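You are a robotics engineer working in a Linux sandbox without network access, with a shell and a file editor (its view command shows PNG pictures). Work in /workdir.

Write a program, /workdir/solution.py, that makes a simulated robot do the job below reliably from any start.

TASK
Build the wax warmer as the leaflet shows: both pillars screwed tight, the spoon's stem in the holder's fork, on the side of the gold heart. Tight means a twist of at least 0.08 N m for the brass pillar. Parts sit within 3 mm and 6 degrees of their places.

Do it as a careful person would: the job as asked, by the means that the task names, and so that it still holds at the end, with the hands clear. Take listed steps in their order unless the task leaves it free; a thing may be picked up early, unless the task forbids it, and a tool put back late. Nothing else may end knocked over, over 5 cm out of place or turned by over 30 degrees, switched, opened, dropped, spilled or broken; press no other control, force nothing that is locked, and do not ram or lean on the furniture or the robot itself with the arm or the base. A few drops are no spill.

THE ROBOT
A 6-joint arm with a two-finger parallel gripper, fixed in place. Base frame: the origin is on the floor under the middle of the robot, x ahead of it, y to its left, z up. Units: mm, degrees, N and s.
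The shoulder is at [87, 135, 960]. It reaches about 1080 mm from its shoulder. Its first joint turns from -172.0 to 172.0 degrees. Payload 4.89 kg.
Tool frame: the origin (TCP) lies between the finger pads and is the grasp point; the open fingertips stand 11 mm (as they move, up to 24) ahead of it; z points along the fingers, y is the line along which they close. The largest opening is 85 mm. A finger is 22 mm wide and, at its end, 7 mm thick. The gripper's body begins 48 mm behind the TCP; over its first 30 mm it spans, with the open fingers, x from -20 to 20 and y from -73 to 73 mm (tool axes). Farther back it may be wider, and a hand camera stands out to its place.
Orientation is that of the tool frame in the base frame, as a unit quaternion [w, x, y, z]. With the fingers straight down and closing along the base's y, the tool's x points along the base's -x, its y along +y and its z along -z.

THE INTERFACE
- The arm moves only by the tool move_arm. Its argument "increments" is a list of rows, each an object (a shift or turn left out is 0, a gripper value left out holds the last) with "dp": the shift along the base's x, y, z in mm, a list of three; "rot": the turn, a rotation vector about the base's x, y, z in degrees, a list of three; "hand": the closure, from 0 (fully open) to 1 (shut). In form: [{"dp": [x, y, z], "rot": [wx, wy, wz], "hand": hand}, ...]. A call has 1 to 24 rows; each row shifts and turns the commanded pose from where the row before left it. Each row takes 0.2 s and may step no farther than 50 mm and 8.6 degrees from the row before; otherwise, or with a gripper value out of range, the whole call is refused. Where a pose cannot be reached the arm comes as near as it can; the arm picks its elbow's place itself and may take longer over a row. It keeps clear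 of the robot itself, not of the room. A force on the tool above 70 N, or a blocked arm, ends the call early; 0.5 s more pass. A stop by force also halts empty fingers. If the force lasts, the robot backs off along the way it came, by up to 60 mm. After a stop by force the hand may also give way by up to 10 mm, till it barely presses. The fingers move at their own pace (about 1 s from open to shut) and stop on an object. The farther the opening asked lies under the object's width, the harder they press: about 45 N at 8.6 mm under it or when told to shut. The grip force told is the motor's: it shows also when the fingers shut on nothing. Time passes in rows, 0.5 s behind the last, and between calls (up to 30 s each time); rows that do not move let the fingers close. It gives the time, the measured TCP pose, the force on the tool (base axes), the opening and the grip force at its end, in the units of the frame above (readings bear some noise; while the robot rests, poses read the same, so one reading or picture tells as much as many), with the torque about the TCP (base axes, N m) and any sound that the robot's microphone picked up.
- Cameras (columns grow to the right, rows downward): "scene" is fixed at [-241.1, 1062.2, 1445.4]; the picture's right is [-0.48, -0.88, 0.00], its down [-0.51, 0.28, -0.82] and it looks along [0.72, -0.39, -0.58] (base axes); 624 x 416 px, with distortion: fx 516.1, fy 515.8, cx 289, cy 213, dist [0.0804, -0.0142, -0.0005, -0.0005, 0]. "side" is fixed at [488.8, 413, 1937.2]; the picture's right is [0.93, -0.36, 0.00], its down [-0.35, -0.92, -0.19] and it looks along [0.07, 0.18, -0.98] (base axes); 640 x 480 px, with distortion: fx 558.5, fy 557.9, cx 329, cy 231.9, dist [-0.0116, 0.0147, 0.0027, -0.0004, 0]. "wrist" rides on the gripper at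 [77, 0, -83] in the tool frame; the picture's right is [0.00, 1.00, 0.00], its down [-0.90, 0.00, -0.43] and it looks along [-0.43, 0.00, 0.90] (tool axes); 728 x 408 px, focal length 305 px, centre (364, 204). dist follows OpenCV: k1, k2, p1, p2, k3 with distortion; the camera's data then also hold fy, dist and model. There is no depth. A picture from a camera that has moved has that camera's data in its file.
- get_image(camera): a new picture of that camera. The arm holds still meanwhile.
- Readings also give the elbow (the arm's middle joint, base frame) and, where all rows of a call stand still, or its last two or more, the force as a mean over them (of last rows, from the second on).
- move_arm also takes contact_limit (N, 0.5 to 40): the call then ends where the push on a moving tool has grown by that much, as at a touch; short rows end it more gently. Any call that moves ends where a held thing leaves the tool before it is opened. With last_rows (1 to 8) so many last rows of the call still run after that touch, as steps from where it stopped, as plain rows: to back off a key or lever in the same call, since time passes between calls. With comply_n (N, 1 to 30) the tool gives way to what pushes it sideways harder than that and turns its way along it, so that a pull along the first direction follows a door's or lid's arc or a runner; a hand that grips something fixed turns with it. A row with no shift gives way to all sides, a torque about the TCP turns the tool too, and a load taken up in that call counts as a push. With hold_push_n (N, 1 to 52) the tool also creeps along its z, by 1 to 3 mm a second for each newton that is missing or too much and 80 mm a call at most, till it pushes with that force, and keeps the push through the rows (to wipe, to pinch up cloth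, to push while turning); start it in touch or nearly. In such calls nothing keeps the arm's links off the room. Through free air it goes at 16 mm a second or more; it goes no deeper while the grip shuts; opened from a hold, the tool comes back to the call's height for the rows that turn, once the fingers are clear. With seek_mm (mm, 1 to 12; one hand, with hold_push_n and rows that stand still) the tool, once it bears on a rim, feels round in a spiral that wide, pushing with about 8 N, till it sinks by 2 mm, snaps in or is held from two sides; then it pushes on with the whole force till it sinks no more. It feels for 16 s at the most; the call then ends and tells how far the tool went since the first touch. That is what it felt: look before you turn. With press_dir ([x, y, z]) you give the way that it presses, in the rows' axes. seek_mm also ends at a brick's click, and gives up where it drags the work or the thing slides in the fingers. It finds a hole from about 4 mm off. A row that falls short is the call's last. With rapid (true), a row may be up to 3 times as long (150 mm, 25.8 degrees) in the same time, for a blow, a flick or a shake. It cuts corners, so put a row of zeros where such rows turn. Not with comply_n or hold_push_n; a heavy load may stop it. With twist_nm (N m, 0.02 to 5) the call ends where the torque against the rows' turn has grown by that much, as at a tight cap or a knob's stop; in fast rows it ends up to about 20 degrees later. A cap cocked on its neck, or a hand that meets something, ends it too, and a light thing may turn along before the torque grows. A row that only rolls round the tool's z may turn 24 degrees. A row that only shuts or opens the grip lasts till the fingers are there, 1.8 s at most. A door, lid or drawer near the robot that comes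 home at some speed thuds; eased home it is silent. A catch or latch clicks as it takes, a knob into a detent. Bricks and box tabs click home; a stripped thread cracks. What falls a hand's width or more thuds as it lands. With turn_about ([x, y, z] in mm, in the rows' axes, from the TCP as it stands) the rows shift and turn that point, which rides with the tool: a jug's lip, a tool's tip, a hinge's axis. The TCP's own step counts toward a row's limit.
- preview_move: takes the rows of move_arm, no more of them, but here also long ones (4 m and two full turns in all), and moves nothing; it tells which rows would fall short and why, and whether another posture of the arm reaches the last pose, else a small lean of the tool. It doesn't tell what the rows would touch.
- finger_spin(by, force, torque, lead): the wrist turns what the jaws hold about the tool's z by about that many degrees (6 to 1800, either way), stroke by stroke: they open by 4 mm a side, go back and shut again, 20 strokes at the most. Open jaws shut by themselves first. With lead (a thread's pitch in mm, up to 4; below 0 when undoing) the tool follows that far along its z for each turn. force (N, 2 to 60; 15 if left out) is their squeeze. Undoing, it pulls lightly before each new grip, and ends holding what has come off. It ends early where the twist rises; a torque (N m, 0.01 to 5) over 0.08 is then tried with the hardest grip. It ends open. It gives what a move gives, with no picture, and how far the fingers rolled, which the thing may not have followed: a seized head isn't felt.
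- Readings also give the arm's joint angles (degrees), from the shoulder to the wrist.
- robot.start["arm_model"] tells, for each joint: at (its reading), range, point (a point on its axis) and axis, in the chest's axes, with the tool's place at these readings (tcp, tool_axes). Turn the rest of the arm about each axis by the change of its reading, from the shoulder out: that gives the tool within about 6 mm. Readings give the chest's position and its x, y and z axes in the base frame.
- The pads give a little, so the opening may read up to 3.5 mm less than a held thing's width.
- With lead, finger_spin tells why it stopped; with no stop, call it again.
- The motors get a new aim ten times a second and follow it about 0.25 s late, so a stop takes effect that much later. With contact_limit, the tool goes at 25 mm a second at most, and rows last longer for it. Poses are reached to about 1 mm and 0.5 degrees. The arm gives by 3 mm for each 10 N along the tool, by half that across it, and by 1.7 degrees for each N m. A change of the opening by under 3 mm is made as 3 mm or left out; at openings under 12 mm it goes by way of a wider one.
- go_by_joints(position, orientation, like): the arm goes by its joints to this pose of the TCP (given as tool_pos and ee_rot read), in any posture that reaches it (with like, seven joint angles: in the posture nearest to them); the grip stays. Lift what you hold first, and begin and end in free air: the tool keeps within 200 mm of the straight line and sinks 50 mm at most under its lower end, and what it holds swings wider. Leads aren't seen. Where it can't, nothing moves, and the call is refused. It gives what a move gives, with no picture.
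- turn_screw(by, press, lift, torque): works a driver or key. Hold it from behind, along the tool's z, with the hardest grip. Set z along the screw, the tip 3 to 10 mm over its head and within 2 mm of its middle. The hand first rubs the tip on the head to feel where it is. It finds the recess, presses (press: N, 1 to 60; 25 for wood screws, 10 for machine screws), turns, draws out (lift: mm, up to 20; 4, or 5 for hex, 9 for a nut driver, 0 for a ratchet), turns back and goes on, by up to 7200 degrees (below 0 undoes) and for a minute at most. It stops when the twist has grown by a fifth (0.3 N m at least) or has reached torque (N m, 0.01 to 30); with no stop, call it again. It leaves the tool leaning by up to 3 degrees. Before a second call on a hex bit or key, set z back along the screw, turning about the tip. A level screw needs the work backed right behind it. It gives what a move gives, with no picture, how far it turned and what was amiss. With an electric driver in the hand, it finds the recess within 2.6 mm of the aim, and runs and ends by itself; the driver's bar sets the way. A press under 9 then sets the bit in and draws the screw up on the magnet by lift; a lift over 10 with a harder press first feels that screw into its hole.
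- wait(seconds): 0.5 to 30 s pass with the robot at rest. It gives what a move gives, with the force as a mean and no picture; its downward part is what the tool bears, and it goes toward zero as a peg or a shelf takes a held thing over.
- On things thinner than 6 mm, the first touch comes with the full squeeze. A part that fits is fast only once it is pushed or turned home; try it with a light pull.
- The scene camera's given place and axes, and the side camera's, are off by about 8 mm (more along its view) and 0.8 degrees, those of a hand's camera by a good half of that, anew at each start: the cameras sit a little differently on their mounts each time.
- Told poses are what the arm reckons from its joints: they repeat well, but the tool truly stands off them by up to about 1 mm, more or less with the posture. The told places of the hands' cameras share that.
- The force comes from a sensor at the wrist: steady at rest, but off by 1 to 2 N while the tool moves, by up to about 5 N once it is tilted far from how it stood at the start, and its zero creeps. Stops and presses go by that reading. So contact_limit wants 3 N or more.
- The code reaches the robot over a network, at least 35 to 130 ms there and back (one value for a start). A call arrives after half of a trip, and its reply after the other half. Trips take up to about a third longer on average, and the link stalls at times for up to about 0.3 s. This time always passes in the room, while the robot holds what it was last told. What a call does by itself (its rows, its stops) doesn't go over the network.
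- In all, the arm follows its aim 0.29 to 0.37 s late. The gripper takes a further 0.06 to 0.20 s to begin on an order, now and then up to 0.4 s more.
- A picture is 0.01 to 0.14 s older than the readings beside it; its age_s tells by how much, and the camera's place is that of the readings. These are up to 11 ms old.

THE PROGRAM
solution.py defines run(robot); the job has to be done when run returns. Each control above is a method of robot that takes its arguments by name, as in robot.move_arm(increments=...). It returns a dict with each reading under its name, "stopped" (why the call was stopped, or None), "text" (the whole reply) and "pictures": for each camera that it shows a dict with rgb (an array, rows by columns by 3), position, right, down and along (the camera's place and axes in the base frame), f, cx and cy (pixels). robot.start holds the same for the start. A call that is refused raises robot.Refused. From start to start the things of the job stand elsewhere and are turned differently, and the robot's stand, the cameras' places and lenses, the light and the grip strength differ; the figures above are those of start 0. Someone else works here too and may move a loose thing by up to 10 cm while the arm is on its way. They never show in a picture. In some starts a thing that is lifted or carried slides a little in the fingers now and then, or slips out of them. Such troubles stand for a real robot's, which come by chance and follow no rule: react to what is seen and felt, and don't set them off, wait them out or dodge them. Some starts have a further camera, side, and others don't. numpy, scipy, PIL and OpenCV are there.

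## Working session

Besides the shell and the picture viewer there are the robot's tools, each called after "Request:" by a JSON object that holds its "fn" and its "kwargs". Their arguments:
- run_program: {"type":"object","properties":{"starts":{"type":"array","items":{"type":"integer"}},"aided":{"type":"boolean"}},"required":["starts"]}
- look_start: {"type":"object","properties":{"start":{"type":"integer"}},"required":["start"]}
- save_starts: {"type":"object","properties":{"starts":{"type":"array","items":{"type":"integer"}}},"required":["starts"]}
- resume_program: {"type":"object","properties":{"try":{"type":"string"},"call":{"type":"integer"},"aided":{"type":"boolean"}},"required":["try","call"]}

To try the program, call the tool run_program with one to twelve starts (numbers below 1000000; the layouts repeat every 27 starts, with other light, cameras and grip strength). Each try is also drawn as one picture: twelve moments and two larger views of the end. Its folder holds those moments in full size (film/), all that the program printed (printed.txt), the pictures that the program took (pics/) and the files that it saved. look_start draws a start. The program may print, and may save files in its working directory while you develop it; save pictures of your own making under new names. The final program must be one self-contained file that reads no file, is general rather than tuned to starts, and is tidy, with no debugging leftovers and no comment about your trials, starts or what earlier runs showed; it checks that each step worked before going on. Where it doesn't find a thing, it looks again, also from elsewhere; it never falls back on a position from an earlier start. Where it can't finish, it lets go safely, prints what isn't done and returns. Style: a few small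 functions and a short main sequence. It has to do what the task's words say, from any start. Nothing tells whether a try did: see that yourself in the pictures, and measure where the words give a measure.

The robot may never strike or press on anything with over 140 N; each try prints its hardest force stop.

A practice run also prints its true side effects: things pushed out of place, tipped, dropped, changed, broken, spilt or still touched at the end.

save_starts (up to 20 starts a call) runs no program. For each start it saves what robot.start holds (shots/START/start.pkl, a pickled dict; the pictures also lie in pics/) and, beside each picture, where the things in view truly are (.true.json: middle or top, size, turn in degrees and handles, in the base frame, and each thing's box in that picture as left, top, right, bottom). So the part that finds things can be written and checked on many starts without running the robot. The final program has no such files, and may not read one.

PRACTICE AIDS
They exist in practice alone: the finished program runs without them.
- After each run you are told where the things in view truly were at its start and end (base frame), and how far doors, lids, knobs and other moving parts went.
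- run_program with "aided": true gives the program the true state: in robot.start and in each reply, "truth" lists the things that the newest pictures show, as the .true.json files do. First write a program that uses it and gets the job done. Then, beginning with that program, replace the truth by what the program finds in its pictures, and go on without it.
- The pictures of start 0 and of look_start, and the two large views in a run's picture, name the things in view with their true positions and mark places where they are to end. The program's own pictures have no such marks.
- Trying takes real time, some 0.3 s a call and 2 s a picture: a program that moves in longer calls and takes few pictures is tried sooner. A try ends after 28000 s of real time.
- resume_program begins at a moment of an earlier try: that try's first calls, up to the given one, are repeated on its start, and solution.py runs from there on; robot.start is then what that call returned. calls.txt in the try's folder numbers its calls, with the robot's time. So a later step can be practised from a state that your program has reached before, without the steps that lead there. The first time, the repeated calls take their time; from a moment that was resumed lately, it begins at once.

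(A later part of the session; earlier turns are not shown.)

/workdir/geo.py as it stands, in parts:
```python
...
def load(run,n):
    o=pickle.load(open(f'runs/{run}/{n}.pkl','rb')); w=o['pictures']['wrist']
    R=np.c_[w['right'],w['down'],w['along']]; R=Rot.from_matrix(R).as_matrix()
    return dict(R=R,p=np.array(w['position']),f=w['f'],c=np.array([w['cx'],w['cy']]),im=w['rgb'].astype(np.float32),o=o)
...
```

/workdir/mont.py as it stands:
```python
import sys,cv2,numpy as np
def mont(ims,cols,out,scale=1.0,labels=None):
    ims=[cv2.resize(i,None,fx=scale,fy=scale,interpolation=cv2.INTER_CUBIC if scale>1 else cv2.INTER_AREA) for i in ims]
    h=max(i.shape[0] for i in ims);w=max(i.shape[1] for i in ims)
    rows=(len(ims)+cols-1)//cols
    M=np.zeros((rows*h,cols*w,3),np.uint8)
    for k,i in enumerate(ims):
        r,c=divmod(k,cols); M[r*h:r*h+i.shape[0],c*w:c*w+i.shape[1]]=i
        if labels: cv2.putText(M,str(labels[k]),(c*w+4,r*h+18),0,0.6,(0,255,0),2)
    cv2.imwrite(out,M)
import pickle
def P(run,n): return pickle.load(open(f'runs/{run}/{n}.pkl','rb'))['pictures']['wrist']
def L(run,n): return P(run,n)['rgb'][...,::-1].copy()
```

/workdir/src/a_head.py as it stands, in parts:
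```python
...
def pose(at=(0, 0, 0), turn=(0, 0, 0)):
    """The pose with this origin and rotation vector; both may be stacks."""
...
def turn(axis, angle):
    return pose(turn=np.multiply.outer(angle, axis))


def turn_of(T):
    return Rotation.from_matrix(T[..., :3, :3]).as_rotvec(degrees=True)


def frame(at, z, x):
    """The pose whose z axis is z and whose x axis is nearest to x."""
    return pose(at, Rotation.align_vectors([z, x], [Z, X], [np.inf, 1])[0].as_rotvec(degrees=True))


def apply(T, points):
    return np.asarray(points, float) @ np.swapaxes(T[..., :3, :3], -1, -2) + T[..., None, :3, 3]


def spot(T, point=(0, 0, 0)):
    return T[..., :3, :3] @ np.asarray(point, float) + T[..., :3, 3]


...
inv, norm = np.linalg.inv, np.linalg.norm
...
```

View /workdir/v/holder.png

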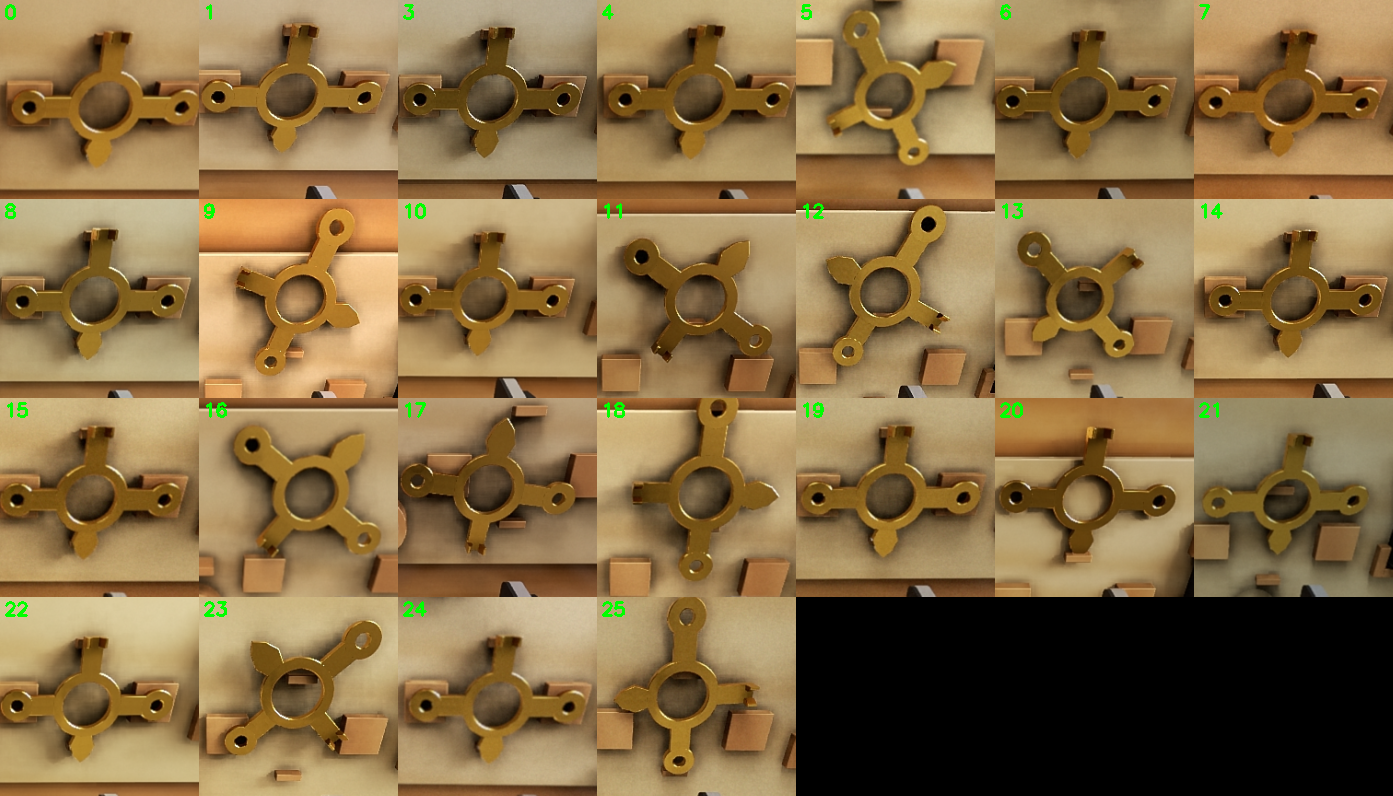

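View /workdir/v/spoon.png

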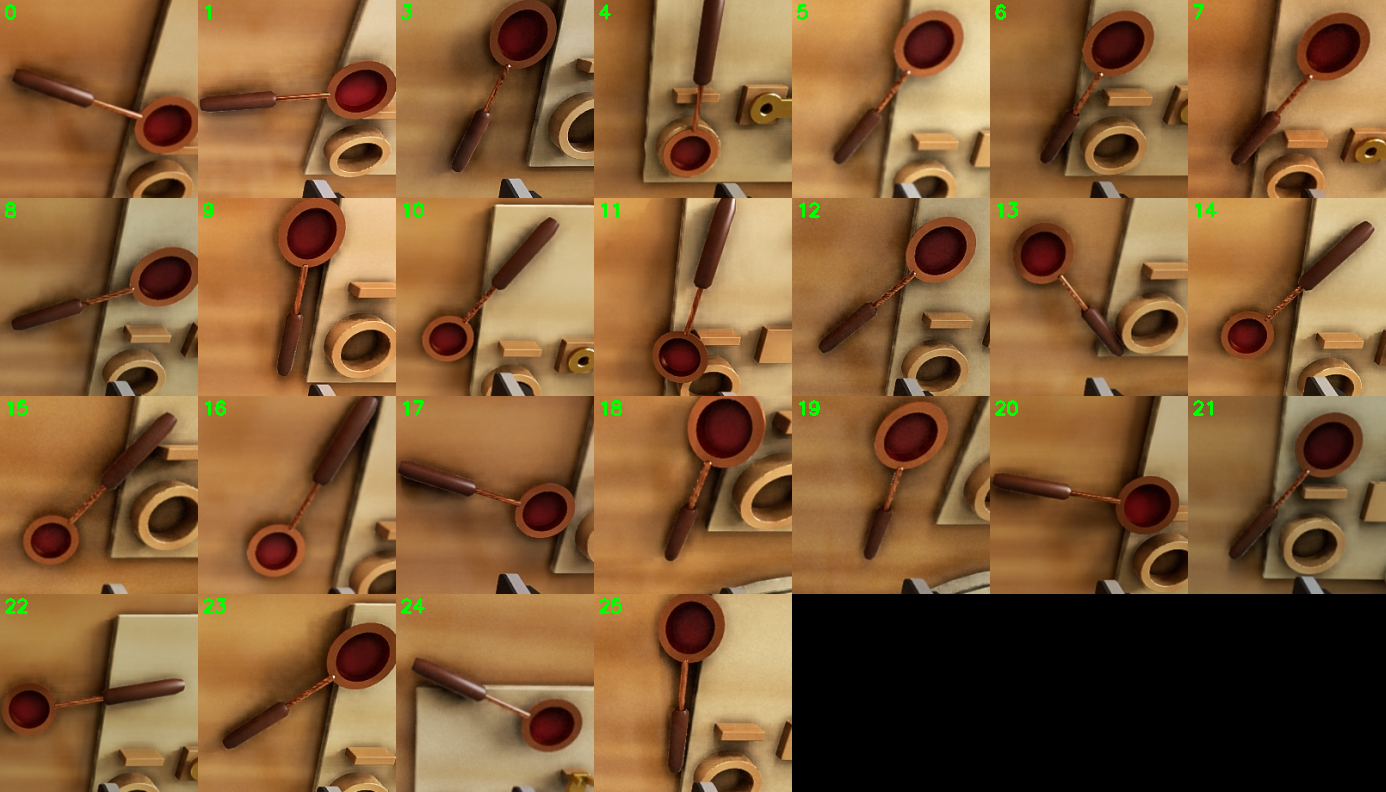

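```bash
cd /workdir; cat > cs.py <<'E'
import glob,pickle,sys,numpy as np,cv2
exec(open('src/a_head.py').read())
np.set_printoptions(precision=2,suppress=True,linewidth=190)
RUNS=sorted(glob.glob('runs/01[123]_start*'),key=lambda r:int(r.split('start')[1]))
def samp(w,B,x0,x1,y0,y1,z):
    P=apply(B,np.mgrid[x0:x1:4.,y0:y1:4.,z:z+1].reshape(3,-1).T); c=(P-w['position'])@np.c_[w['right'],w['down'],w['along']]
    u=np.round(c[:,:2]/c[:,2:]*w['f']+[w['cx'],w['cy']]).astype(int); k=(u[:,0]>=0)&(u[:,0]<728)&(u[:,1]>=0)&(u[:,1]<250)
    return np.median(w['rgb'][u[k,1],u[k,0]],0) if k.any() else np.zeros(3)
for r in RUNS:
    O={n:pickle.load(open(f'{r}/{n}.pkl','rb')) for n in ('survey0','survey1','survey2','cal2')}
    B=pose(np.array([t['centre'] for t in O['survey1']['truth'] if t['name']=='iron warmer base'][0])+3*Z,-45*Z)
    w=O['survey1']['pictures']['wrist']; b=samp(w,B,-290,290,-90,90,-16)
    print(r[9:].ljust(8),'board',b,[ (samp(O[n]['pictures']['wrist'],B,-290,290,-90,90,-16)/b).round(2).tolist() for n in ('survey0','cal2')],'desk',(samp(w,B,-290,290,-250,-110,-25)/b),'base',samp(w,B,-65,65,-38,38,0)/b)
E
python3 cs.py
```

```text
start0   board [207. 168. 111.] [[0.99, 0.98, 0.97], [0.95, 0.93, 0.94]] desk [1.   0.85 0.67] base [0.25 0.27 0.35]
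start1   board [200. 168. 122.] [[0.91, 0.9, 0.89], [0.88, 0.86, 0.85]] desk [1.01 0.86 0.7 ] base [0.22 0.25 0.36]
start3   board [172. 152. 114.] [[1.01, 1.0, 0.98], [0.84, 0.8, 0.79]] desk [1.05 0.9  0.72] base [0.23 0.26 0.38]
start4   board [182. 153. 101.] [[0.95, 0.95, 0.93], [1.03, 1.04, 1.03]] desk [0.97 0.8  0.62] base [0.21 0.24 0.33]
start5   board [183. 160. 113.] [[1.02, 1.01, 1.02], [1.02, 1.02, 1.04]] desk [0.98 0.81 0.65] base [0.21 0.25 0.35]
start6   board [157. 129.  83.] [[0.92, 0.92, 0.92], [0.88, 0.86, 0.86]] desk [1.12 0.94 0.77] base [0.2  0.23 0.33]
start7   board [192. 149.  95.] [[0.98, 0.98, 0.97], [0.98, 0.97, 0.97]] desk [1.03 0.87 0.68] base [0.22 0.25 0.34]
start8   board [173. 155. 113.] [[1.01, 1.01, 1.01], [0.95, 0.94, 0.93]] desk [1.02 0.86 0.69] base [0.22 0.25 0.35]
start9   board [183. 144.  95.] [[1.05, 1.04, 1.04], [1.01, 1.0, 0.99]] desk [1.04 0.89 0.72] base [0.22 0.24 0.34]
start10  board [191. 158. 105.] [[0.9, 0.89, 0.88], [0.91, 0.91, 0.9]] desk [0.99 0.83 0.66] base [0.22 0.25 0.33]
start11  board [192. 156. 104.] [[0.92, 0.91, 0.89], [0.82, 0.8, 0.79]] desk [1.07 0.92 0.74] base [0.23 0.26 0.37]
start12  board [172. 146. 101.] [[0.99, 1.0, 1.01], [0.98, 0.97, 0.97]] desk [0.97 0.82 0.66] base [0.21 0.24 0.34]
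start13  board [173. 147. 102.] [[0.93, 0.93, 0.92], [1.04, 1.02, 1.01]] desk [0.99 0.82 0.65] base [0.2  0.23 0.32]
start14  board [178. 149. 100.] [[0.98, 0.98, 0.96], [0.96, 0.95, 0.94]] desk [1.04 0.91 0.73] base [0.23 0.26 0.36]
start15  board [181. 150.  98.] [[1.04, 1.05, 1.04], [1.1, 1.11, 1.12]] desk [1.07 0.91 0.72] base [0.23 0.26 0.35]
start16  board [178. 148. 103.] [[0.97, 0.97, 0.96], [0.88, 0.86, 0.84]] desk [0.97 0.8  0.65] base [0.21 0.24 0.33]
start17  board [149. 118.  82.] [[0.91, 0.92, 0.9], [0.91, 0.89, 0.89]] desk [1.08 0.92 0.74] base [0.19 0.22 0.32]
start18  board [181. 148.  96.] [[0.9, 0.89, 0.9], [0.83, 0.78, 0.77]] desk [1.16 0.99 0.83] base [0.22 0.26 0.36]
start19  board [168. 140.  93.] [[0.96, 0.96, 0.96], [0.82, 0.79, 0.77]] desk [1.04 0.87 0.71] base [0.21 0.25 0.34]
start20  board [175. 149. 100.] [[1.02, 1.03, 1.01], [0.94, 0.93, 0.94]] desk [1.01 0.87 0.68] base [0.23 0.26 0.34]
start21  board [135. 120.  84.] [[0.95, 0.95, 0.95], [0.97, 0.97, 0.96]] desk [1.05 0.88 0.71] base [0.19 0.23 0.35]
start22  board [200. 178. 122.] [[0.86, 0.86, 0.85], [0.92, 0.92, 0.93]] desk [1.03 0.89 0.7 ] base [0.26 0.28 0.35]
start23  board [199. 174. 119.] [[1.05, 1.05, 1.03], [0.93, 0.91, 0.92]] desk [0.97 0.83 0.66] base [0.24 0.26 0.35]
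start24  board [200. 173. 127.] [[0.88, 0.88, 0.87], [0.96, 0.96, 0.96]] desk [1.   0.84 0.66] base [0.23 0.25 0.35]
start25  board [173. 143.  95.] [[0.97, 0.96, 0.95], [0.99, 0.98, 0.96]] desk [1.   0.83 0.68] base [0.22 0.24 0.35]
```

```bash
cd /workdir; cat > ft.py <<'E'
import glob,pickle,sys,numpy as np,cv2
from mont import *
def crop(s,kind,h,k=0):
    r=glob.glob(f'runs/01[123]_start{s}')[0]
    f=sorted(glob.glob(f'{r}/{kind}?_{k}.pkl'))[0]
    o=pickle.load(open(f,'rb')); w=o['pictures']['wrist']; R=np.c_[w['right'],w['down'],w['along']]
    c=[(np.array(t['centre'])-w['position'])@R for t in o['truth'] if t['name'].endswith(kind)]
    c=min(c,key=lambda c:np.linalg.norm(c-[60-120*k,-27,195])); u=(c[:2]/c[2]*w['f']+[w['cx'],w['cy']])
    return cv2.getRectSubPix(w['rgb'].copy(),(2*h,2*h),tuple(np.round(u)+.5))
def show(items,feats,sc,out):
    rows=[[] for _ in range(len(feats)+1)]
    for it in items:
        im=crop(*it); rows[0].append(im[...,::-1]); Lg=np.log(im+12.)
        for j,(w,g) in enumerate(feats):
            F=Lg@np.array(w,float); F=np.clip(128+g*(F-np.median(F)),0,255).astype(np.uint8); rows[j+1].append(np.dstack([F]*3))
    mont(sum(rows,[]),len(items),out,sc)
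if __name__=='__main__':
    show([(s,'light',44,k) for s,k in [(5,0),(5,1),(16,0),(16,1),(23,0),(23,1),(0,1),(20,0)]],[((-1,0,1),350),((0,0,1),150),((-.6,0,1),260)],2,'v/a.png')
    show([(s,'spoon',100,k) for s,k in [(7,0),(9,1),(18,0),(21,1),(22,0),(11,0),(25,1)]],[((1,-1,0),250),((1,-2,1),250),((1,-1.5,0),140)],1,'v/b.png')
E
python3 ft.py
```

```text
(no output)
```

View /workdir/v/a.png

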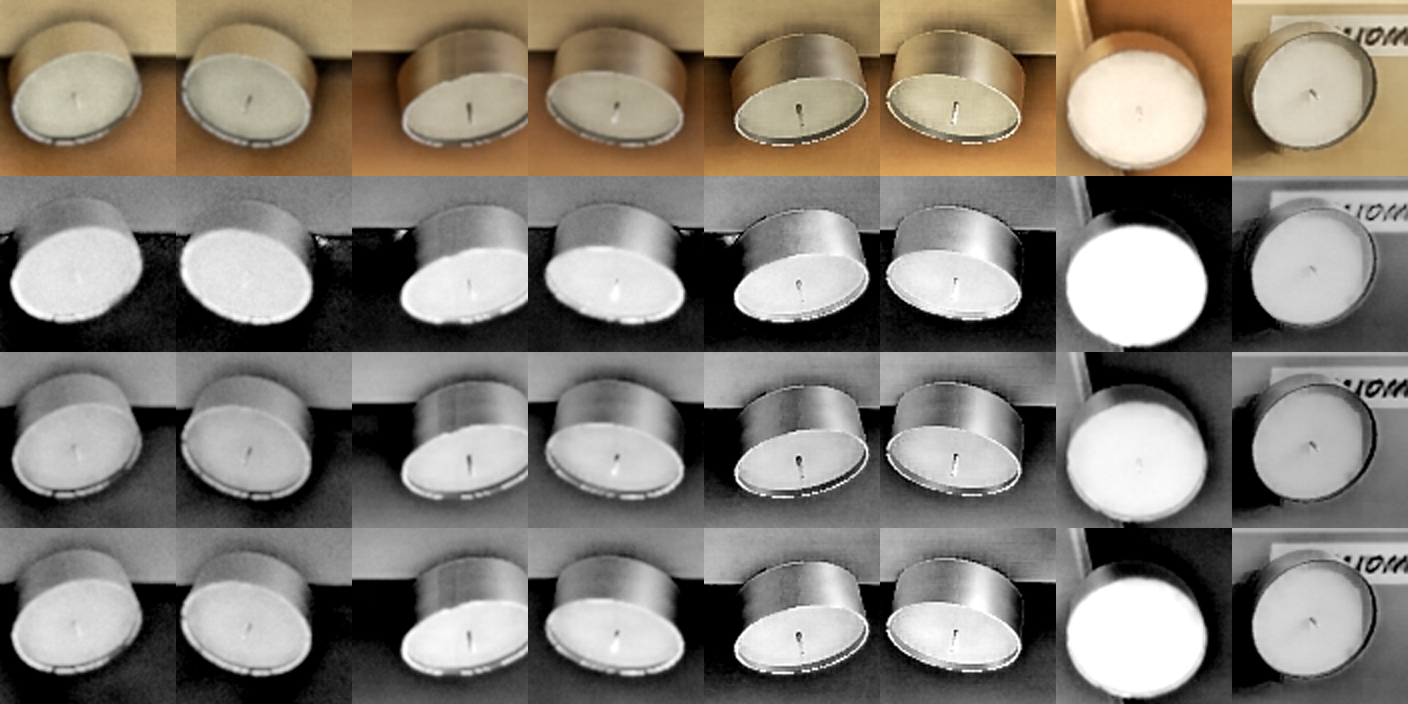

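View /workdir/v/b.png

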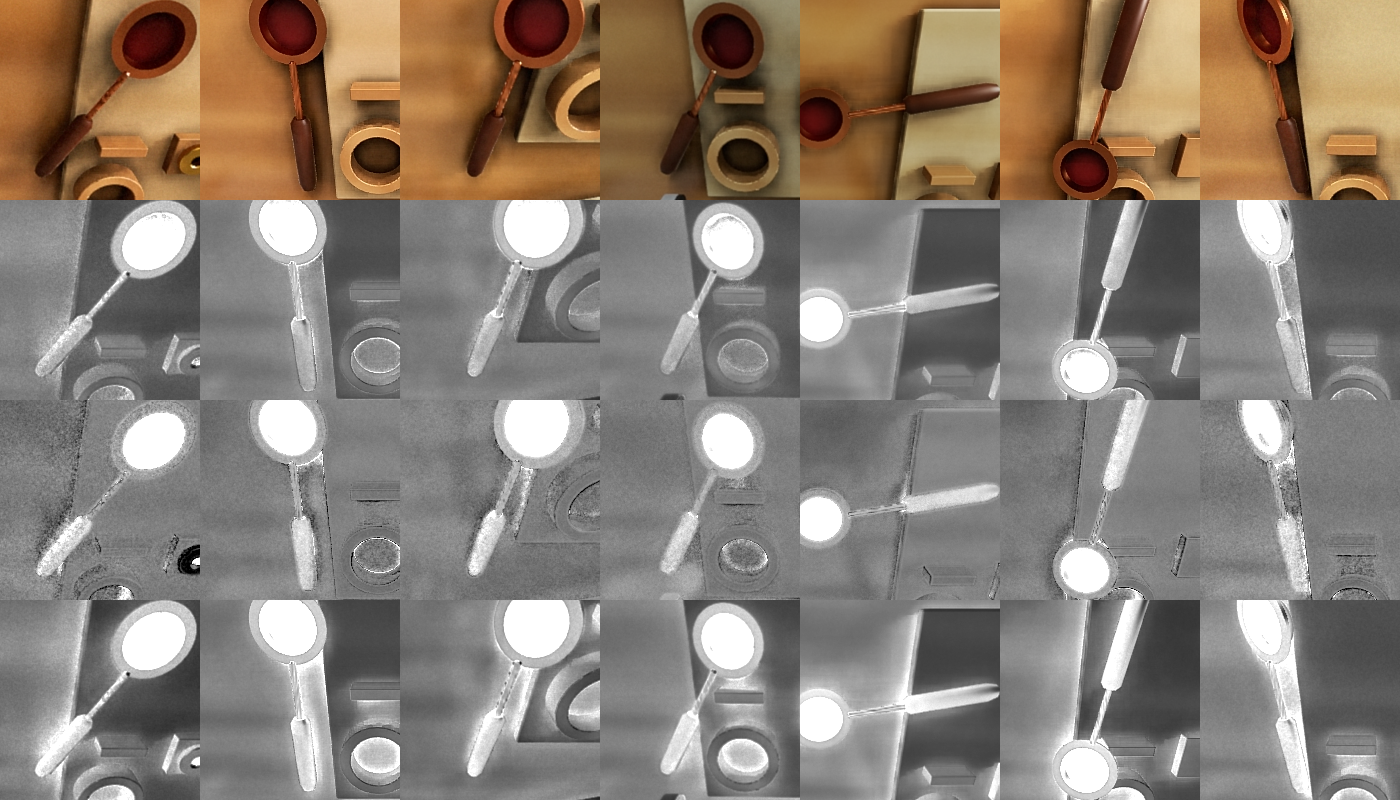

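```bash
cd /workdir; cat g1.py g2.py g3.py | cut -c1-330; python3 -c "
from mont import *
mont([L('011_start20',n)[:260,150:580] for n in ['cal0','cal1','cal2','cal3','cal4']]+[L('013_start4','spoon4_1')[:260,150:580]],3,'v/a.png',1.1)"
```

```text
from geo import *
r='004_start2'
V=[load(r,f'base{k}') for k in range(7)]
def base(d):
    c=np.concatenate([circ(d['cr'],0,sx*(d['a']-d['cr']),sy*(d['b']-d['cr']))[:,:2] for sx in(-1,1) for sy in(-1,1)])
    st=[p for s in(-1,1) for p in lathe([(d['sr'],0),(d['sr'],d['sh']-d['sc']),(d['sr2'],d['sh'])],s*d['sx'])]
    heart=[circ(d['hr'],0.3,s*d['hx'],d['hy']) for s in(-1,1)]
    heart=[np.r_[h,[[0,d['ht'],0.3]]] for h in heart]
    return [('dark',[prism(c,-d['t'],0)]),('bright',st+heart),('any',[circ(d['rr'],0)])]
dims=dict(cr=10,a=70,b=42.5,t=16,sr=4,sr2=2.7,sh=10,sc=1.5,sx=50,hr=5,hx=4.5,hy=-27,ht=-41,rr=20)
q,he,dims,sh=fit(V,base,dims,[],[562,619,775,0,0,-45],np.zeros(6),True,shift=False)
q,he,dims,sh=fit(V,base,dims,[k for k in dims if k not in('a','b')],q,he,True,ws=(4,3,2,2),shift=False)
q,he,dims,sh=fit(V,base,dims,[k for k in dims if k not in('a',)],q,he,True,ws=(2,2))
overlay(V[:4],base,dims,q,he,sh,'v/a.png',S=3,cols=2)
from geo import *
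import sys
r='004_start2'
he=np.array([-2.91,-0.25,1.66,-0.11,0.3,-0.4])
def holder(d):
    t=d['t']
    p=tube(d['ri'],d['ro'],0,t)
    for s in(-1,1):
        p+=tube(d['hi'],d['ho'],0,t,s*d['sx'],0,12)+[box(s*22,s*41,-d['w'],d['w'],0,d['ta'])]
        p.append(np.array([(s*x,y,z) for y in(-d['fe'],-d['fs']) for x,z in[(d['w2'],0),(d['w2'],d['fh']),(d['g2'],d['fh']),(d['g'],d['fm']),(d['g'],0)]]))
    p.append(box(-d['w2'],d['w2'],-d['fe'],-22,0,d['ta']))
    p.append(prism([(s*x,y) for s in(-1,1) for x,y in[(d['l0'],22),(d['l1'],d['y1']),(d['l2'],d['y2']),(0,d['y3'])]],0,d['tl']))
    return [('brass',p)]
dims=dict(t=5,ri=17.5,ro=23.5,hi=4,ho=11.5,sx=50,w=7,ta=4,fe=45,fs=39,w2=7,fh=12,g=2.5,g2=5,fm=8,l0=6,l1=9,y1=30,l2=7.5,y2=37,y3=45,tl=4)
V=[load(r,f'holder{k}') for k in range(7)]
q,_,dims,sh=fit(V,holder,dims,[],[691,514,768,0,0,-45],he,ws=(8,5,3))
q,_,dims,sh=fit(V,holder,dims,list(dims),q,he,ws=(3,3,2,2))
overlay([V[i] for i in(1,2)],holder,dims,q,he,sh[[1,2]],'v/a.png',S=3,cols=2,pad=5)
def pillar(d):
    return [('brass',lathe([(d['r0'],0),(d['r0'],d['z0']),(d['r1'],d['z1']),(d['r1'],d['z2']),(d['r2'],d['z3']),(d['r2'],d['z4'])])+lathe([(d['r3'],d['z4']),(d['r3'],d['z5']),(d['r4'],d['z6'])]))]
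dims=dict(r0=9.3,z0=3,r1=8,z1=6,z2=49,r2=11.3,z3=52,z4=55,r3=3.5,z5=63,r4=2.5,z6=65)
V=[load(r,f'pil{k}') for k in range(7)]
ax=Rz(33)@Ry(87)
q0=np.r_[np.array([474,690,769])-ax[:,2]*32.5,Rot.from_matrix(ax).as_rotvec(degrees=True)]
q,_,dims,sh=fit(V,pillar,dims,[],q0,he,ws=(10,8,5,3))
q,_,dims,sh=fit(V,pillar,dims,list(dims),q,he,ws=(3,3,2,2))
print(place(q,np.array([[0,0,32.5]])),Rot.from_rotvec(q[3:],degrees=True).as_matrix()[:,2])
overlay(V[:4],pillar,dims,q,he,sh,'v/b.png',S=3,cols=4,pad=5)
def spoon(d):
    sw=Rx(90)
    h=[p@sw.T+[0,0,d['hz']] for p in lathe([(d['h0'],d['y0']),(d['h1'],d['y1']),(d['h1'],d['y2']),(d['h2'],d['y3'])])+lathe([(d['sr'],18),(d['sr'],d['y0'])])]
    return [('red',h+lathe([(d['ro'],0),(d['ro'],-d['t'])])),('any',[circ(d['ri'],0)])]
dims=dict(hz=1,h0=4,y0=52,h1=6,y1=55,y2=103,h2=4.5,y3=109,sr=2,ro=21,t=2,ri=14.5)
V=[load(r,f'spoon{k}') for k in range(7)]
c=np.array([759,436,777])+Rz(-45)@[0,44,0]
q,_,dims,sh=fit(V,spoon,dims,[],np.r_[c,0,0,-45],he,ws=(10,8,5,3))
q,_,dims,sh=fit(V,spoon,dims,list(dims),q,he,ws=(3,3,2,2))
overlay([V[i] for i in(2,5)],spoon,dims,q,he,sh[[2,5]],'v/c.png',S=3,cols=2,pad=5)
ims=[cv2.imread(f'v/{c}.png') for c in 'abc']; w=max(i.shape[1] for i in ims)
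cv2.imwrite('v/a.png',np.vstack([np.pad(i,((0,0),(0,w-i.shape[1]),(0,0))) for i in ims]))
from geo import *
r='004_start2'
he=np.array([-2.91,-0.25,1.66,-0.11,0.3,-0.4])
def pillar(d):
    return [('brass',lathe([(9.3,0),(9.3,2.2),(7.5,5.5),(7.5,49),(11.4,52.5),(11.4,55)])+lathe([(3.75,55),(3.75,63.3),(2.6,65)]))]
V=[load(r,f'pil{k}') for k in (0,1,4)]
for yaw in(-23,-10,0):
    ax=Rz(yaw)@Ry(87)
    q0=np.r_[np.array([356,725,770])-ax[:,2]*32.5,Rot.from_matrix(ax).as_rotvec(degrees=True)]
    q,_,dims,sh=fit(V,pillar,{},[],q0,he,ws=(14,10,8,5,3,2),shift=False)
    print(place(q,np.array([[0,0,32.5]])),Rot.from_rotvec(q[3:],degrees=True).as_matrix()[:,2].round(3).tolist())
V=[load(r,f'tea{k}') for k in (0,1,4)]
q,_,dims,sh=fit(V,lambda d:[('white',[circ(d['r'],0)])],dict(r=19),[],[554,757,775,0,0,0],he,ws=(6,4,3,2),shift=False)
for t in V[0]['o'].get('truth',[]): print(t)
for t in load('003_start2','leaf')['o']['truth']: print(t)
```

View /workdir/v/a.png

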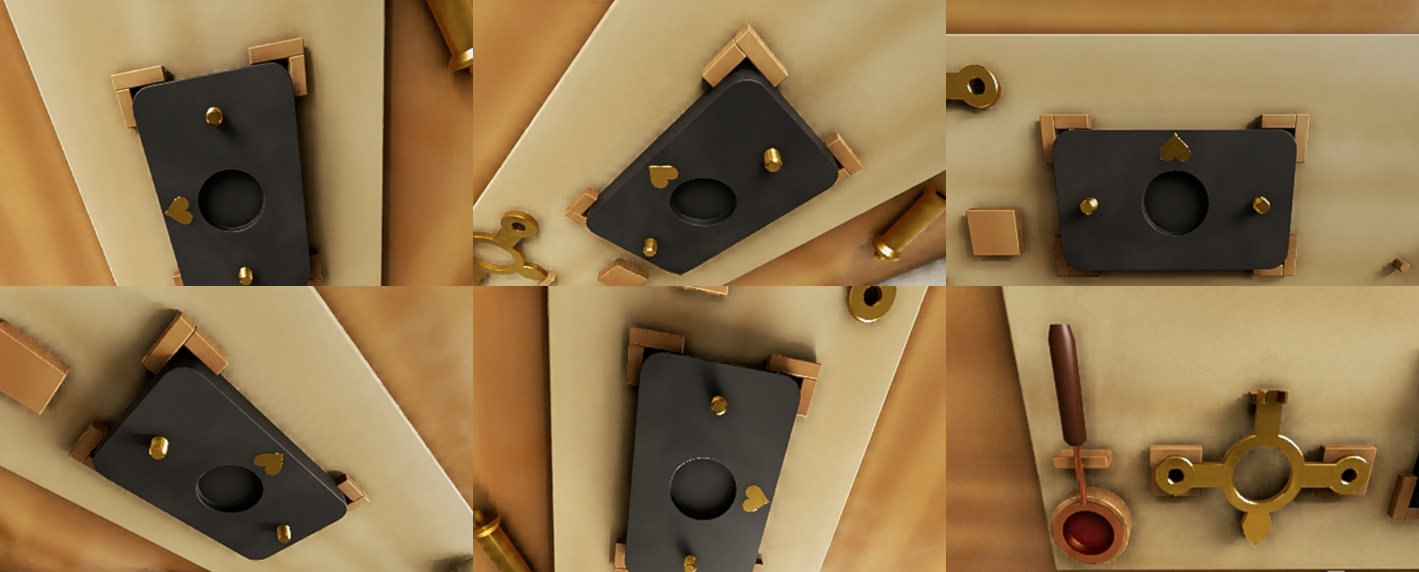

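```bash
cd /workdir; cat > src/b1_shapes.py <<'E'
# ---------------------------------------------------------------- shapes, as lists of convex pieces

def circle(radius, z=0, x=0, y=0, count=24):
    a = np.linspace(0, 2 * np.pi, count, endpoint=False)
    return np.c_[x + radius * np.cos(a), y + radius * np.sin(a), np.full(count, z)]


def lathe(profile, x=0, y=0):
    """A turned shape, from the (radius, z) points of its profile."""
    return [np.r_[circle(*low, x, y), circle(*high, x, y)] for low, high in zip(profile, profile[1:])]


def prism(corners, *heights):
    return [np.array([(c[0], c[1], z) for c in corners for z in heights], float)]


def box(xs, ys, zs):
    return prism([(x, y) for x in xs for y in ys], *zs)


def tube(inner, outer, heights, x=0, count=24):
    edge = np.stack([circle(radius, 0, x, 0, count) for radius in (inner, outer)], 1)
    return [prism([*edge[i - 1], *edge[i]], *heights)[0] for i in range(count)]


def moved(T, pieces):
    return [apply(T, piece) for piece in pieces]


def paired(pieces):
    """The pieces, and the same turned half round z."""
    return pieces + moved(turn(Z, 180), pieces)


def fingertip(opening):
    """How far the fingertips stand ahead of the TCP."""
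    return np.sqrt(57.15 ** 2 - (opening / 2 - 5.5) ** 2) - 32.9


def fingers(opening):
    """Pads, their backs and the linkage, in the tool frame."""
    y, z = opening / 2, fingertip(opening)
    knuckles = [(x, *yz) for x in (-19, 19) for yz in ((y + 3, z - 42), (y + 22, z - 40), (73, -62), (10, -70))]
    return paired(box((-11, 11), (y, y + 7), (z - 38, z)) + box((-11, 11), (y, y + 13.5), (z - 42, z - 7))
                  + [np.array(knuckles)])


E
cat > src/b2_parts.py <<'E'
# ---------------------------------------------------------------- the parts

@dataclass(eq=False)
class Part:
    name: str
    looks: list  # (colour, pieces): outlines that show against their surroundings
    hidden: list = field(default_factory=list)  # pieces that take room but show no sure outline
    rest: np.ndarray = field(default_factory=pose)  # how it lies on a flat top

    def __post_init__(self):
        self.pieces = [piece for _, pieces in self.looks for piece in pieces] + self.hidden
        corners = np.concatenate(self.pieces)
        self.middle = (corners.min(0) + corners.max(0)) / 2


BASE = Part("base", [
    ("dark", prism(np.concatenate([circle(12, 0, x, y) for x in (-58, 58) for y in (-30.5, 30.5)]), -16, 0)),
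    ("bright", paired(lathe([(4, 0), (4, 8), (2.9, 10)], 50))
     + [np.r_[circle(4.6, 0.3, x, -29.7), [(0, -41, 0.3)]] for x in (-4.4, 4.4)])])

LIGHT = Part("tea light", [("pale", [circle(19, 15.5, count=36)])], lathe([(19, 0), (19, 15.5)]))

PILLAR = Part("pillar", [
    ("brass", lathe([(9.3, 0), (9.3, 2.2), (7.5, 5.5), (7.5, 49), (11.4, 52.5), (11.4, 55)])
     + lathe([(3.75, 55), (3.75, 63.3), (2.6, 65)]))], rest=pose([-32, 0, 9.3], 87.7 * Y))

HOLDER = Part("holder", [
    ("brass", tube(17.7, 24, (0, 5)) + paired(tube(4.5, 11.5, (0, 5), 50, 12) + box((22, 42), (-7, 7), (0, 5)))
     + box((-6.3, 6.3), (-46.5, -22), (0, 5)) + moved(pose([0, -43.7, 0]), paired(box((3, 6.3), (-2.8, 2.8), (0, 12))))
     + prism([(-5, 22), (5, 22), (-8.8, 32), (8.8, 32), (-5.6, 40.7), (5.6, 40.7), (0, 46.4)], 0, 5))])

SPOON = Part("spoon", [
    ("red", lathe([(21, -1.7), (21, 0)]) + moved(turn(X, 90), lathe([(1.8, 18), (1.8, 55)])
                                                 + lathe([(3.7, 55), (6, 58), (6, 104), (4.3, 111)]))),
    ("red", [circle(15.6)])], lathe([(8, -14), (14, -9), (17, -1.7)]), pose([0, 0, 14], 4 * X))


E
cat > src/b3_sight.py <<'E'
# ---------------------------------------------------------------- sight

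# Weights on the logarithms of red, green and blue: steps in these sums are free of exposure and colour cast.
COLOURS = {"dark": (-0.3, 0, 0), "bright": (0.3, 0, 0), "pale": (-0.7, 0, 1),
           "brass": (-0.3, 0.9, -0.6), "red": (1, -1.3, 0.3)}


class View:
    """A picture, with its camera's pose and the patches where something is in the way."""

    def __init__(self, picture, mount=pose()):
        self.camera = frame(picture["position"], picture["along"], picture["right"]) @ mount
        self.focal, self.centre = picture["f"], np.array([picture["cx"], picture["cy"]])
        self.bulge = picture.get("dist", [0])[0]
        logs = cv2.GaussianBlur(np.log(np.float32(picture["rgb"]) + 12), (0, 0), 0.6)
        self.shades = {colour: logs @ np.float32(weights) for colour, weights in COLOURS.items()}
        self.clear = np.pad(np.ones(np.subtract(logs.shape[:2], 8), np.float32), 4)

    def project(self, points):
        local = apply(inv(self.camera), points)
        flat = local[..., :2] / np.maximum(local[..., 2:], 5)
        return flat * (1 + self.bulge * np.sum(flat ** 2, -1, keepdims=True)) * self.focal + self.centre

    def cover(self, pieces, margin=4):
        for piece in pieces:
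            hull = cv2.convexHull(np.int32(self.project(piece)))
            cv2.fillConvexPoly(self.clear, hull, 0)
            cv2.polylines(self.clear, [hull], True, 0, 2 * margin)
        return self

    def outline(self, pieces):
        """Points on the pieces' joint silhouette, their pixels, and the outward normals there."""
        points = np.concatenate(pieces)
        pixels = self.project(points)
        corner, size = pixels.min(0) - 4, np.ptp(pixels, axis=0) + 8
        zoom = min(3, 1200 / size.max())
        inside = np.zeros(np.int32(size[::-1] * zoom) + 1, np.uint8)
        drawn, ends, done = np.float32((pixels - corner) * zoom), [], 0
        for piece in pieces:
            hull = done + cv2.convexHull(drawn[done:done + len(piece)], returnPoints=False)[:, 0]
            cv2.fillConvexPoly(inside, np.int32(drawn[hull] * 16), 1, shift=4)
            ends += zip(hull, [*hull[1:], hull[0]])
            done += len(piece)
        first, last = np.transpose(ends)
        run = np.r_[0, np.cumsum(norm(pixels[last] - pixels[first], axis=1))]
        edge, part = np.divmod(np.interp(np.arange(0.1, run[-1], 2), run, np.arange(len(run))), 1)
        first, last = first[np.int32(edge)], last[np.int32(edge)]
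        normals = (pixels[last] - pixels[first]) @ [[0, -1], [1, 0]]
        normals /= norm(normals, axis=1, keepdims=True) + 1e-9
        points = points[first] + part[:, None] * (points[last] - points[first])
        pixels = self.project(points)
        keep = sample(self.clear, pixels) > 0.5
        for distance in (0.8, 2):
            keep &= sample(inside, (pixels + distance * normals - corner) * zoom) == 0
        return points[keep], pixels[keep], normals[keep]

    def edges(self, colour, pixels, normals, reach):
        """How far along each normal the colour ends, and how plain that edge is (0 to 1)."""
        offsets = np.arange(-reach - 1, reach + 1.1, 0.25)
        profiles = sample(self.shades[colour], pixels[:, None] + offsets[:, None] * normals[:, None])
        slopes = -4 * gaussian_filter1d(profiles, 2.5, axis=1, order=1, mode="nearest")
        best = np.argmax(slopes * np.exp(-0.4 * (offsets / reach) ** 2), axis=1)
        return offsets[best], np.clip(slopes[np.arange(len(best)), best] / 0.04 - 0.3, 0, 1)


def sample(image, pixels):
    return map_coordinates(image, [pixels[..., 1], pixels[..., 0]], order=1)


def fit(views, part, guess, slack=(30, 30), reaches=(8, 6, 4, 3, 2, 2), calibrate=False):
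    """Moves the part from the guess (slack: mm, degrees) till its outlines lie on the pictures' edges.

    Returns its pose and the share of its outline that is borne out. With calibrate, the views' cameras
    move as well, all alike on their mounts. The unknowns are the part's shift and turn, the camera's,
    and for each outline how much blur swells it.
    """
    T, swells = guess, np.eye(len(part.looks))
    stiffness = 1 / np.r_[np.repeat([*slack, *((10, 2) if calibrate else (1e-4, 1e-4))], 3), [0.4] * len(swells)]
    for reach in reaches:
        middle, rows = spot(T, part.middle), []
        for view in views:
            for swell, (colour, pieces) in zip(swells, part.looks):
                points, pixels, normals = view.outline(moved(T, pieces))
                local = apply(inv(view.camera), points)
                pull = np.c_[view.focal * normals, np.sum(normals * (view.centre - pixels), 1)] / local[:, 2:]
                push = pull @ view.camera[:3, :3].T
                rows.append(np.c_[push, np.radians(np.cross(points - middle, push)),
                                  -pull, -np.radians(np.cross(local, pull)), np.tile(swell, (len(points), 1)),
                                  np.transpose(view.edges(colour, pixels, normals, reach))])
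        rows = np.concatenate(rows)
        if len(rows) < 12:
            return guess, 0
        J, offsets, plain = rows[:, :-2], rows[:, -2], rows[:, -1]
        strayed, step = np.zeros((2, len(stiffness)))
        strayed[:6] = np.r_[middle - spot(guess, part.middle), turn_of(T @ inv(guess))]
        for scale in reach * np.array([1, 0.5, 0.3, 0.3]):
            weights = plain / (1 + ((offsets - J @ step) / scale) ** 2) ** 2 / reach
            step = np.linalg.solve(J.T * weights @ J + np.diag(stiffness ** 2),
                                   J.T * weights @ offsets - stiffness ** 2 * strayed)
        T = pose(middle + step[:3], step[3:6]) @ pose(-middle) @ T
        for view in views if calibrate else []:
            view.camera = view.camera @ pose(step[6:9], step[9:12])
    return T, np.mean(plain * (np.abs(offsets - J @ step) < 1))


E
sed -i '1i from dataclasses import dataclass, field\n' src/a_head.py; sed -i '/least_squares/d' src/a_head.py
cat > off.py <<'E'
"""offline harness"""
import glob,pickle,sys,time,os
os.environ['OMP_NUM_THREADS']='1';os.environ['OPENBLAS_NUM_THREADS']='1'
for f in sorted(glob.glob('/workdir/src/[a-e]*.py')): exec(compile(open(f).read(),f,'exec'))
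from mont import mont
cv2.setNumThreads(1)
np.set_printoptions(precision=2,suppress=True,linewidth=190)
RUNS={int(r.split('start')[1]):r for r in sorted(glob.glob('runs/01[123]_start*'),key=lambda r:int(r.split('start')[1]))}
NOM=frame([77,0,-84],[-0.431,0,0.902],Y)
def O(r,n): return pickle.load(open(f'{r}/{n}.pkl','rb'))
def V(r,n,mount=pose()):
    o=O(r,n); v=View(o['pictures']['wrist'],mount); v.rgb=o['pictures']['wrist']['rgb']; v.o=o
    v.cover(moved(o['tool'],fingers(o['opening'])),4 if mount[0,3] else 22); return v
def truth(r,name):
    s={}
    for n in('survey0','survey1','survey2'):
        for t in O(r,n)['truth']:
            if t['name'].endswith(name): s[tuple(np.round(t['centre']))]=t
    return list(s.values())
def draw(v,items,S=3,pad=12,crop=True):
    im=v.rgb[...,::-1].copy(); im[v.clear<.5]=im[v.clear<.5]//2+np.uint8([70,0,0]); A=[]
    im=cv2.resize(im,None,fx=S,fy=S,interpolation=cv2.INTER_CUBIC)
    for part,T in items:
        for c,p in part.looks:
            P=v.outline(moved(T,p))[1]; A.append(P)
            for u in P:
                x,y=np.round((u+.5)*S-.5).astype(int); im[y:y+1+(S>2),x:x+1+(S>2)]=(255,255,0)
    A=np.concatenate(A)
    if not crop or not len(A): return im
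    lo=np.maximum((A.min(0)-pad)*S,0).astype(int); hi=((A.max(0)+pad)*S).astype(int)
    return im[lo[1]:hi[1],lo[0]:hi[0]]
def pmap(f,keys):
    import multiprocessing as mp
    with mp.get_context('fork').Pool(2) as p: return p.map(f,list(keys),1)
E
cat > t1.py <<'E'
from off import *
def one(s):
    r=RUNS[s]; t=truth(r,'base')[0]; B0=pose(np.array(t['centre'])+3*Z,-45*Z); t0=time.time()
    vs=[V(r,f'cal{k}') for k in range(5) if os.path.exists(f'{r}/cal{k}.pkl')]; c0=vs[0].camera
    B,sup=fit(vs,BASE,B0,reaches=(12,10,8,6,4,3,2,2,2),calibrate=True); M=inv(c0)@vs[0].camera; dt=time.time()-t0
    per=[]
    for v in vs:
        b,q=fit([v],BASE,B,(1,.3),(2,2,2)); per.append(spot(inv(B)@b))
    print(s,'sup %.2f'%sup,'err',spot(inv(B0)@B),turn_of(inv(B0)@B),'mount',spot(M),turn_of(M),'per',np.abs(per).max(0),'%.1fs'%dt,flush=True)
    return s,(B,M)
print(truth(RUNS[0],'base'))
pickle.dump(dict(pmap(one,RUNS)),open('cal.pkl','wb'))
E
python3 t1.py
```

```text
[{'name': 'iron warmer base', 'centre': [633.0, 619.0, 772.0], 'size': [140.0, 85.0, 26.0], 'yaw': -45.0, 'tilt': 0, 'foot_top_z': [759.0, 785.0]}]
0 sup 0.79 err [0.48 0.68 1.9 ] [-0.28  0.01  0.18] mount [-2.28 -5.87  8.51] [-0.76  0.13 -0.05] per [0.64 0.59 0.55] 0.2s
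1 sup 0.82 err [0.46 0.13 0.7 ] [-0.36 -0.16  0.05] mount [3.11 1.73 2.69] [-0.19  0.32 -0.08] per [0.43 0.35 0.64] 0.2s
3 sup 0.80 err [-1.35  0.99  0.95] [ 0.   -0.14  0.51] mount [ 2.37  0.85 -2.28] [-0.59  0.42 -0.11] per [0.4  0.19 0.39] 0.2s
4 sup 0.78 err [-0.21  0.95  1.56] [-0.26 -0.31  0.81] mount [-4.87 -0.16  3.  ] [-0.57  0.81 -0.38] per [0.53 0.32 0.47] 0.2s
5 sup 0.81 err [ 0.51 -1.01  0.56] [-0.38 -0.19  0.2 ] mount [ 3.07 -2.86 -4.79] [-0.94  0.13 -0.14] per [0.33 0.29 0.58] 0.2s
6 sup 0.80 err [ 0.71 -0.35  1.1 ] [-0.54 -0.13  0.66] mount [ 1.34 -1.54 -3.25] [-0.4   0.97 -0.16] per [0.2  0.18 0.6 ] 0.2s
7 sup 0.82 err [ 0.12 -0.68  1.21] [-0.38 -0.23  0.44] mount [-0.57 -1.46  2.5 ] [ 0.14  0.75 -0.63] per [0.45 0.41 0.66] 0.2s
8 sup 0.80 err [-0.26  0.31  0.16] [-0.36 -0.19  0.76] mount [ 1.88 -2.22 -0.76] [-0.55  0.13 -0.55] per [0.52 0.38 0.65] 0.2s
9 sup 0.83 err [-0.44 -0.33  0.7 ] [-0.29 -0.08 -0.32] mount [ 0.83 -2.75 -1.57] [-0.56 -0.22  0.25] per [0.08 0.18 0.23] 0.2s
10 sup 0.83 err [0.48 1.12 1.44] [-0.05 -0.14  0.04] mount [  3.48   0.29 -10.13] [-0.62  0.25 -0.13] per [0.36 0.21 0.43] 0.2s
11 sup 0.77 err [ 0.11 -0.95  0.83] [-0.33 -0.12  0.18] mount [-0.82 -5.44  3.02] [-0.17 -0.17  0.05] per [0.41 0.28 0.51] 0.2s
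12 sup 0.84 err [-0.06 -0.05  0.61] [-0.37 -0.23 -0.09] mount [ 4.81 -0.96 -0.9 ] [-0.76 -0.05 -0.31] per [0.17 0.19 0.47] 0.2s
13 sup 0.85 err [-0.82 -1.08  0.14] [-0.35  0.05 -0.17] mount [  5.35  -3.   -10.16] [-0.63  0.2   0.62] per [0.22 0.19 0.58] 0.1s
14 sup 0.78 err [-0.53  0.15  1.18] [-0.02 -0.09  0.62] mount [-4.26 -0.15 -6.5 ] [-0.27  0.19 -0.35] per [0.47 0.3  0.65] 0.2s
15 sup 0.76 err [-0.4  -0.59  1.04] [-0.15 -0.09  0.21] mount [ 4.79 -2.18  3.74] [-0.31  0.58 -0.22] per [0.39 0.33 0.43] 0.2s
16 sup 0.82 err [0.26 0.09 1.28] [-0.4  -0.1   0.72] mount [-5.62 -2.08  9.46] [-0.26  0.48 -0.64] per [0.29 0.32 0.53] 0.2s
17 sup 0.81 err [ 0.99 -1.17  1.69] [-0.06  0.24 -0.21] mount [ 3.16  0.73 -3.51] [-0.11  0.22  0.33] per [0.25 0.33 0.63] 0.1s
18 sup 0.81 err [-0.77 -0.91  0.81] [-0.08  0.14 -0.32] mount [ 2.79 -0.75 15.15] [ 0.   -0.29  0.25] per [0.19 0.28 0.48] 0.2s
19 sup 0.80 err [ 0.24 -0.13  0.89] [-0.31 -0.11  0.04] mount [ 0.81 -0.84  0.22] [-0.3   0.21  0.26] per [0.28 0.16 0.45] 0.2s
20 sup 0.73 err [ 0.25 -0.34 -0.09] [-0.3  -0.11  0.13] mount [ 1.65 -2.1  -0.01] [-0.29  0.5   0.04] per [0.64 0.33 0.58] 0.2s
21 sup 0.80 err [-0.03  0.05  0.52] [-0.33  0.05 -0.31] mount [ 0.66 -1.16 -7.34] [-0.39  0.11 -0.24] per [0.38 0.4  0.55] 0.2s
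22 sup 0.78 err [-0.26  0.98  0.23] [-0.11 -0.05  0.55] mount [ 3.45 -4.93 -5.99] [-0.26  0.63  0.01] per [0.26 0.21 0.34] 0.1s
23 sup 0.80 err [-1.41 -0.44  1.34] [-0.32 -0.05  0.83] mount [-1.93 -1.61  5.32] [-0.02  1.04 -0.86] per [0.34 0.48 0.55] 0.1s
24 sup 0.79 err [-0.27  0.62  1.5 ] [-0.24 -0.14  0.68] mount [-4.07 -4.21 -2.26] [-0.15  0.69 -1.04] per [0.41 0.27 0.58] 0.1s
25 sup 0.82 err [-0.88 -0.05  0.84] [-0.34 -0.05  0.06] mount [ 7.02 -1.87  3.73] [-0.25  0.39 -0.4 ] per [0.26 0.21 0.63] 0.2s
```

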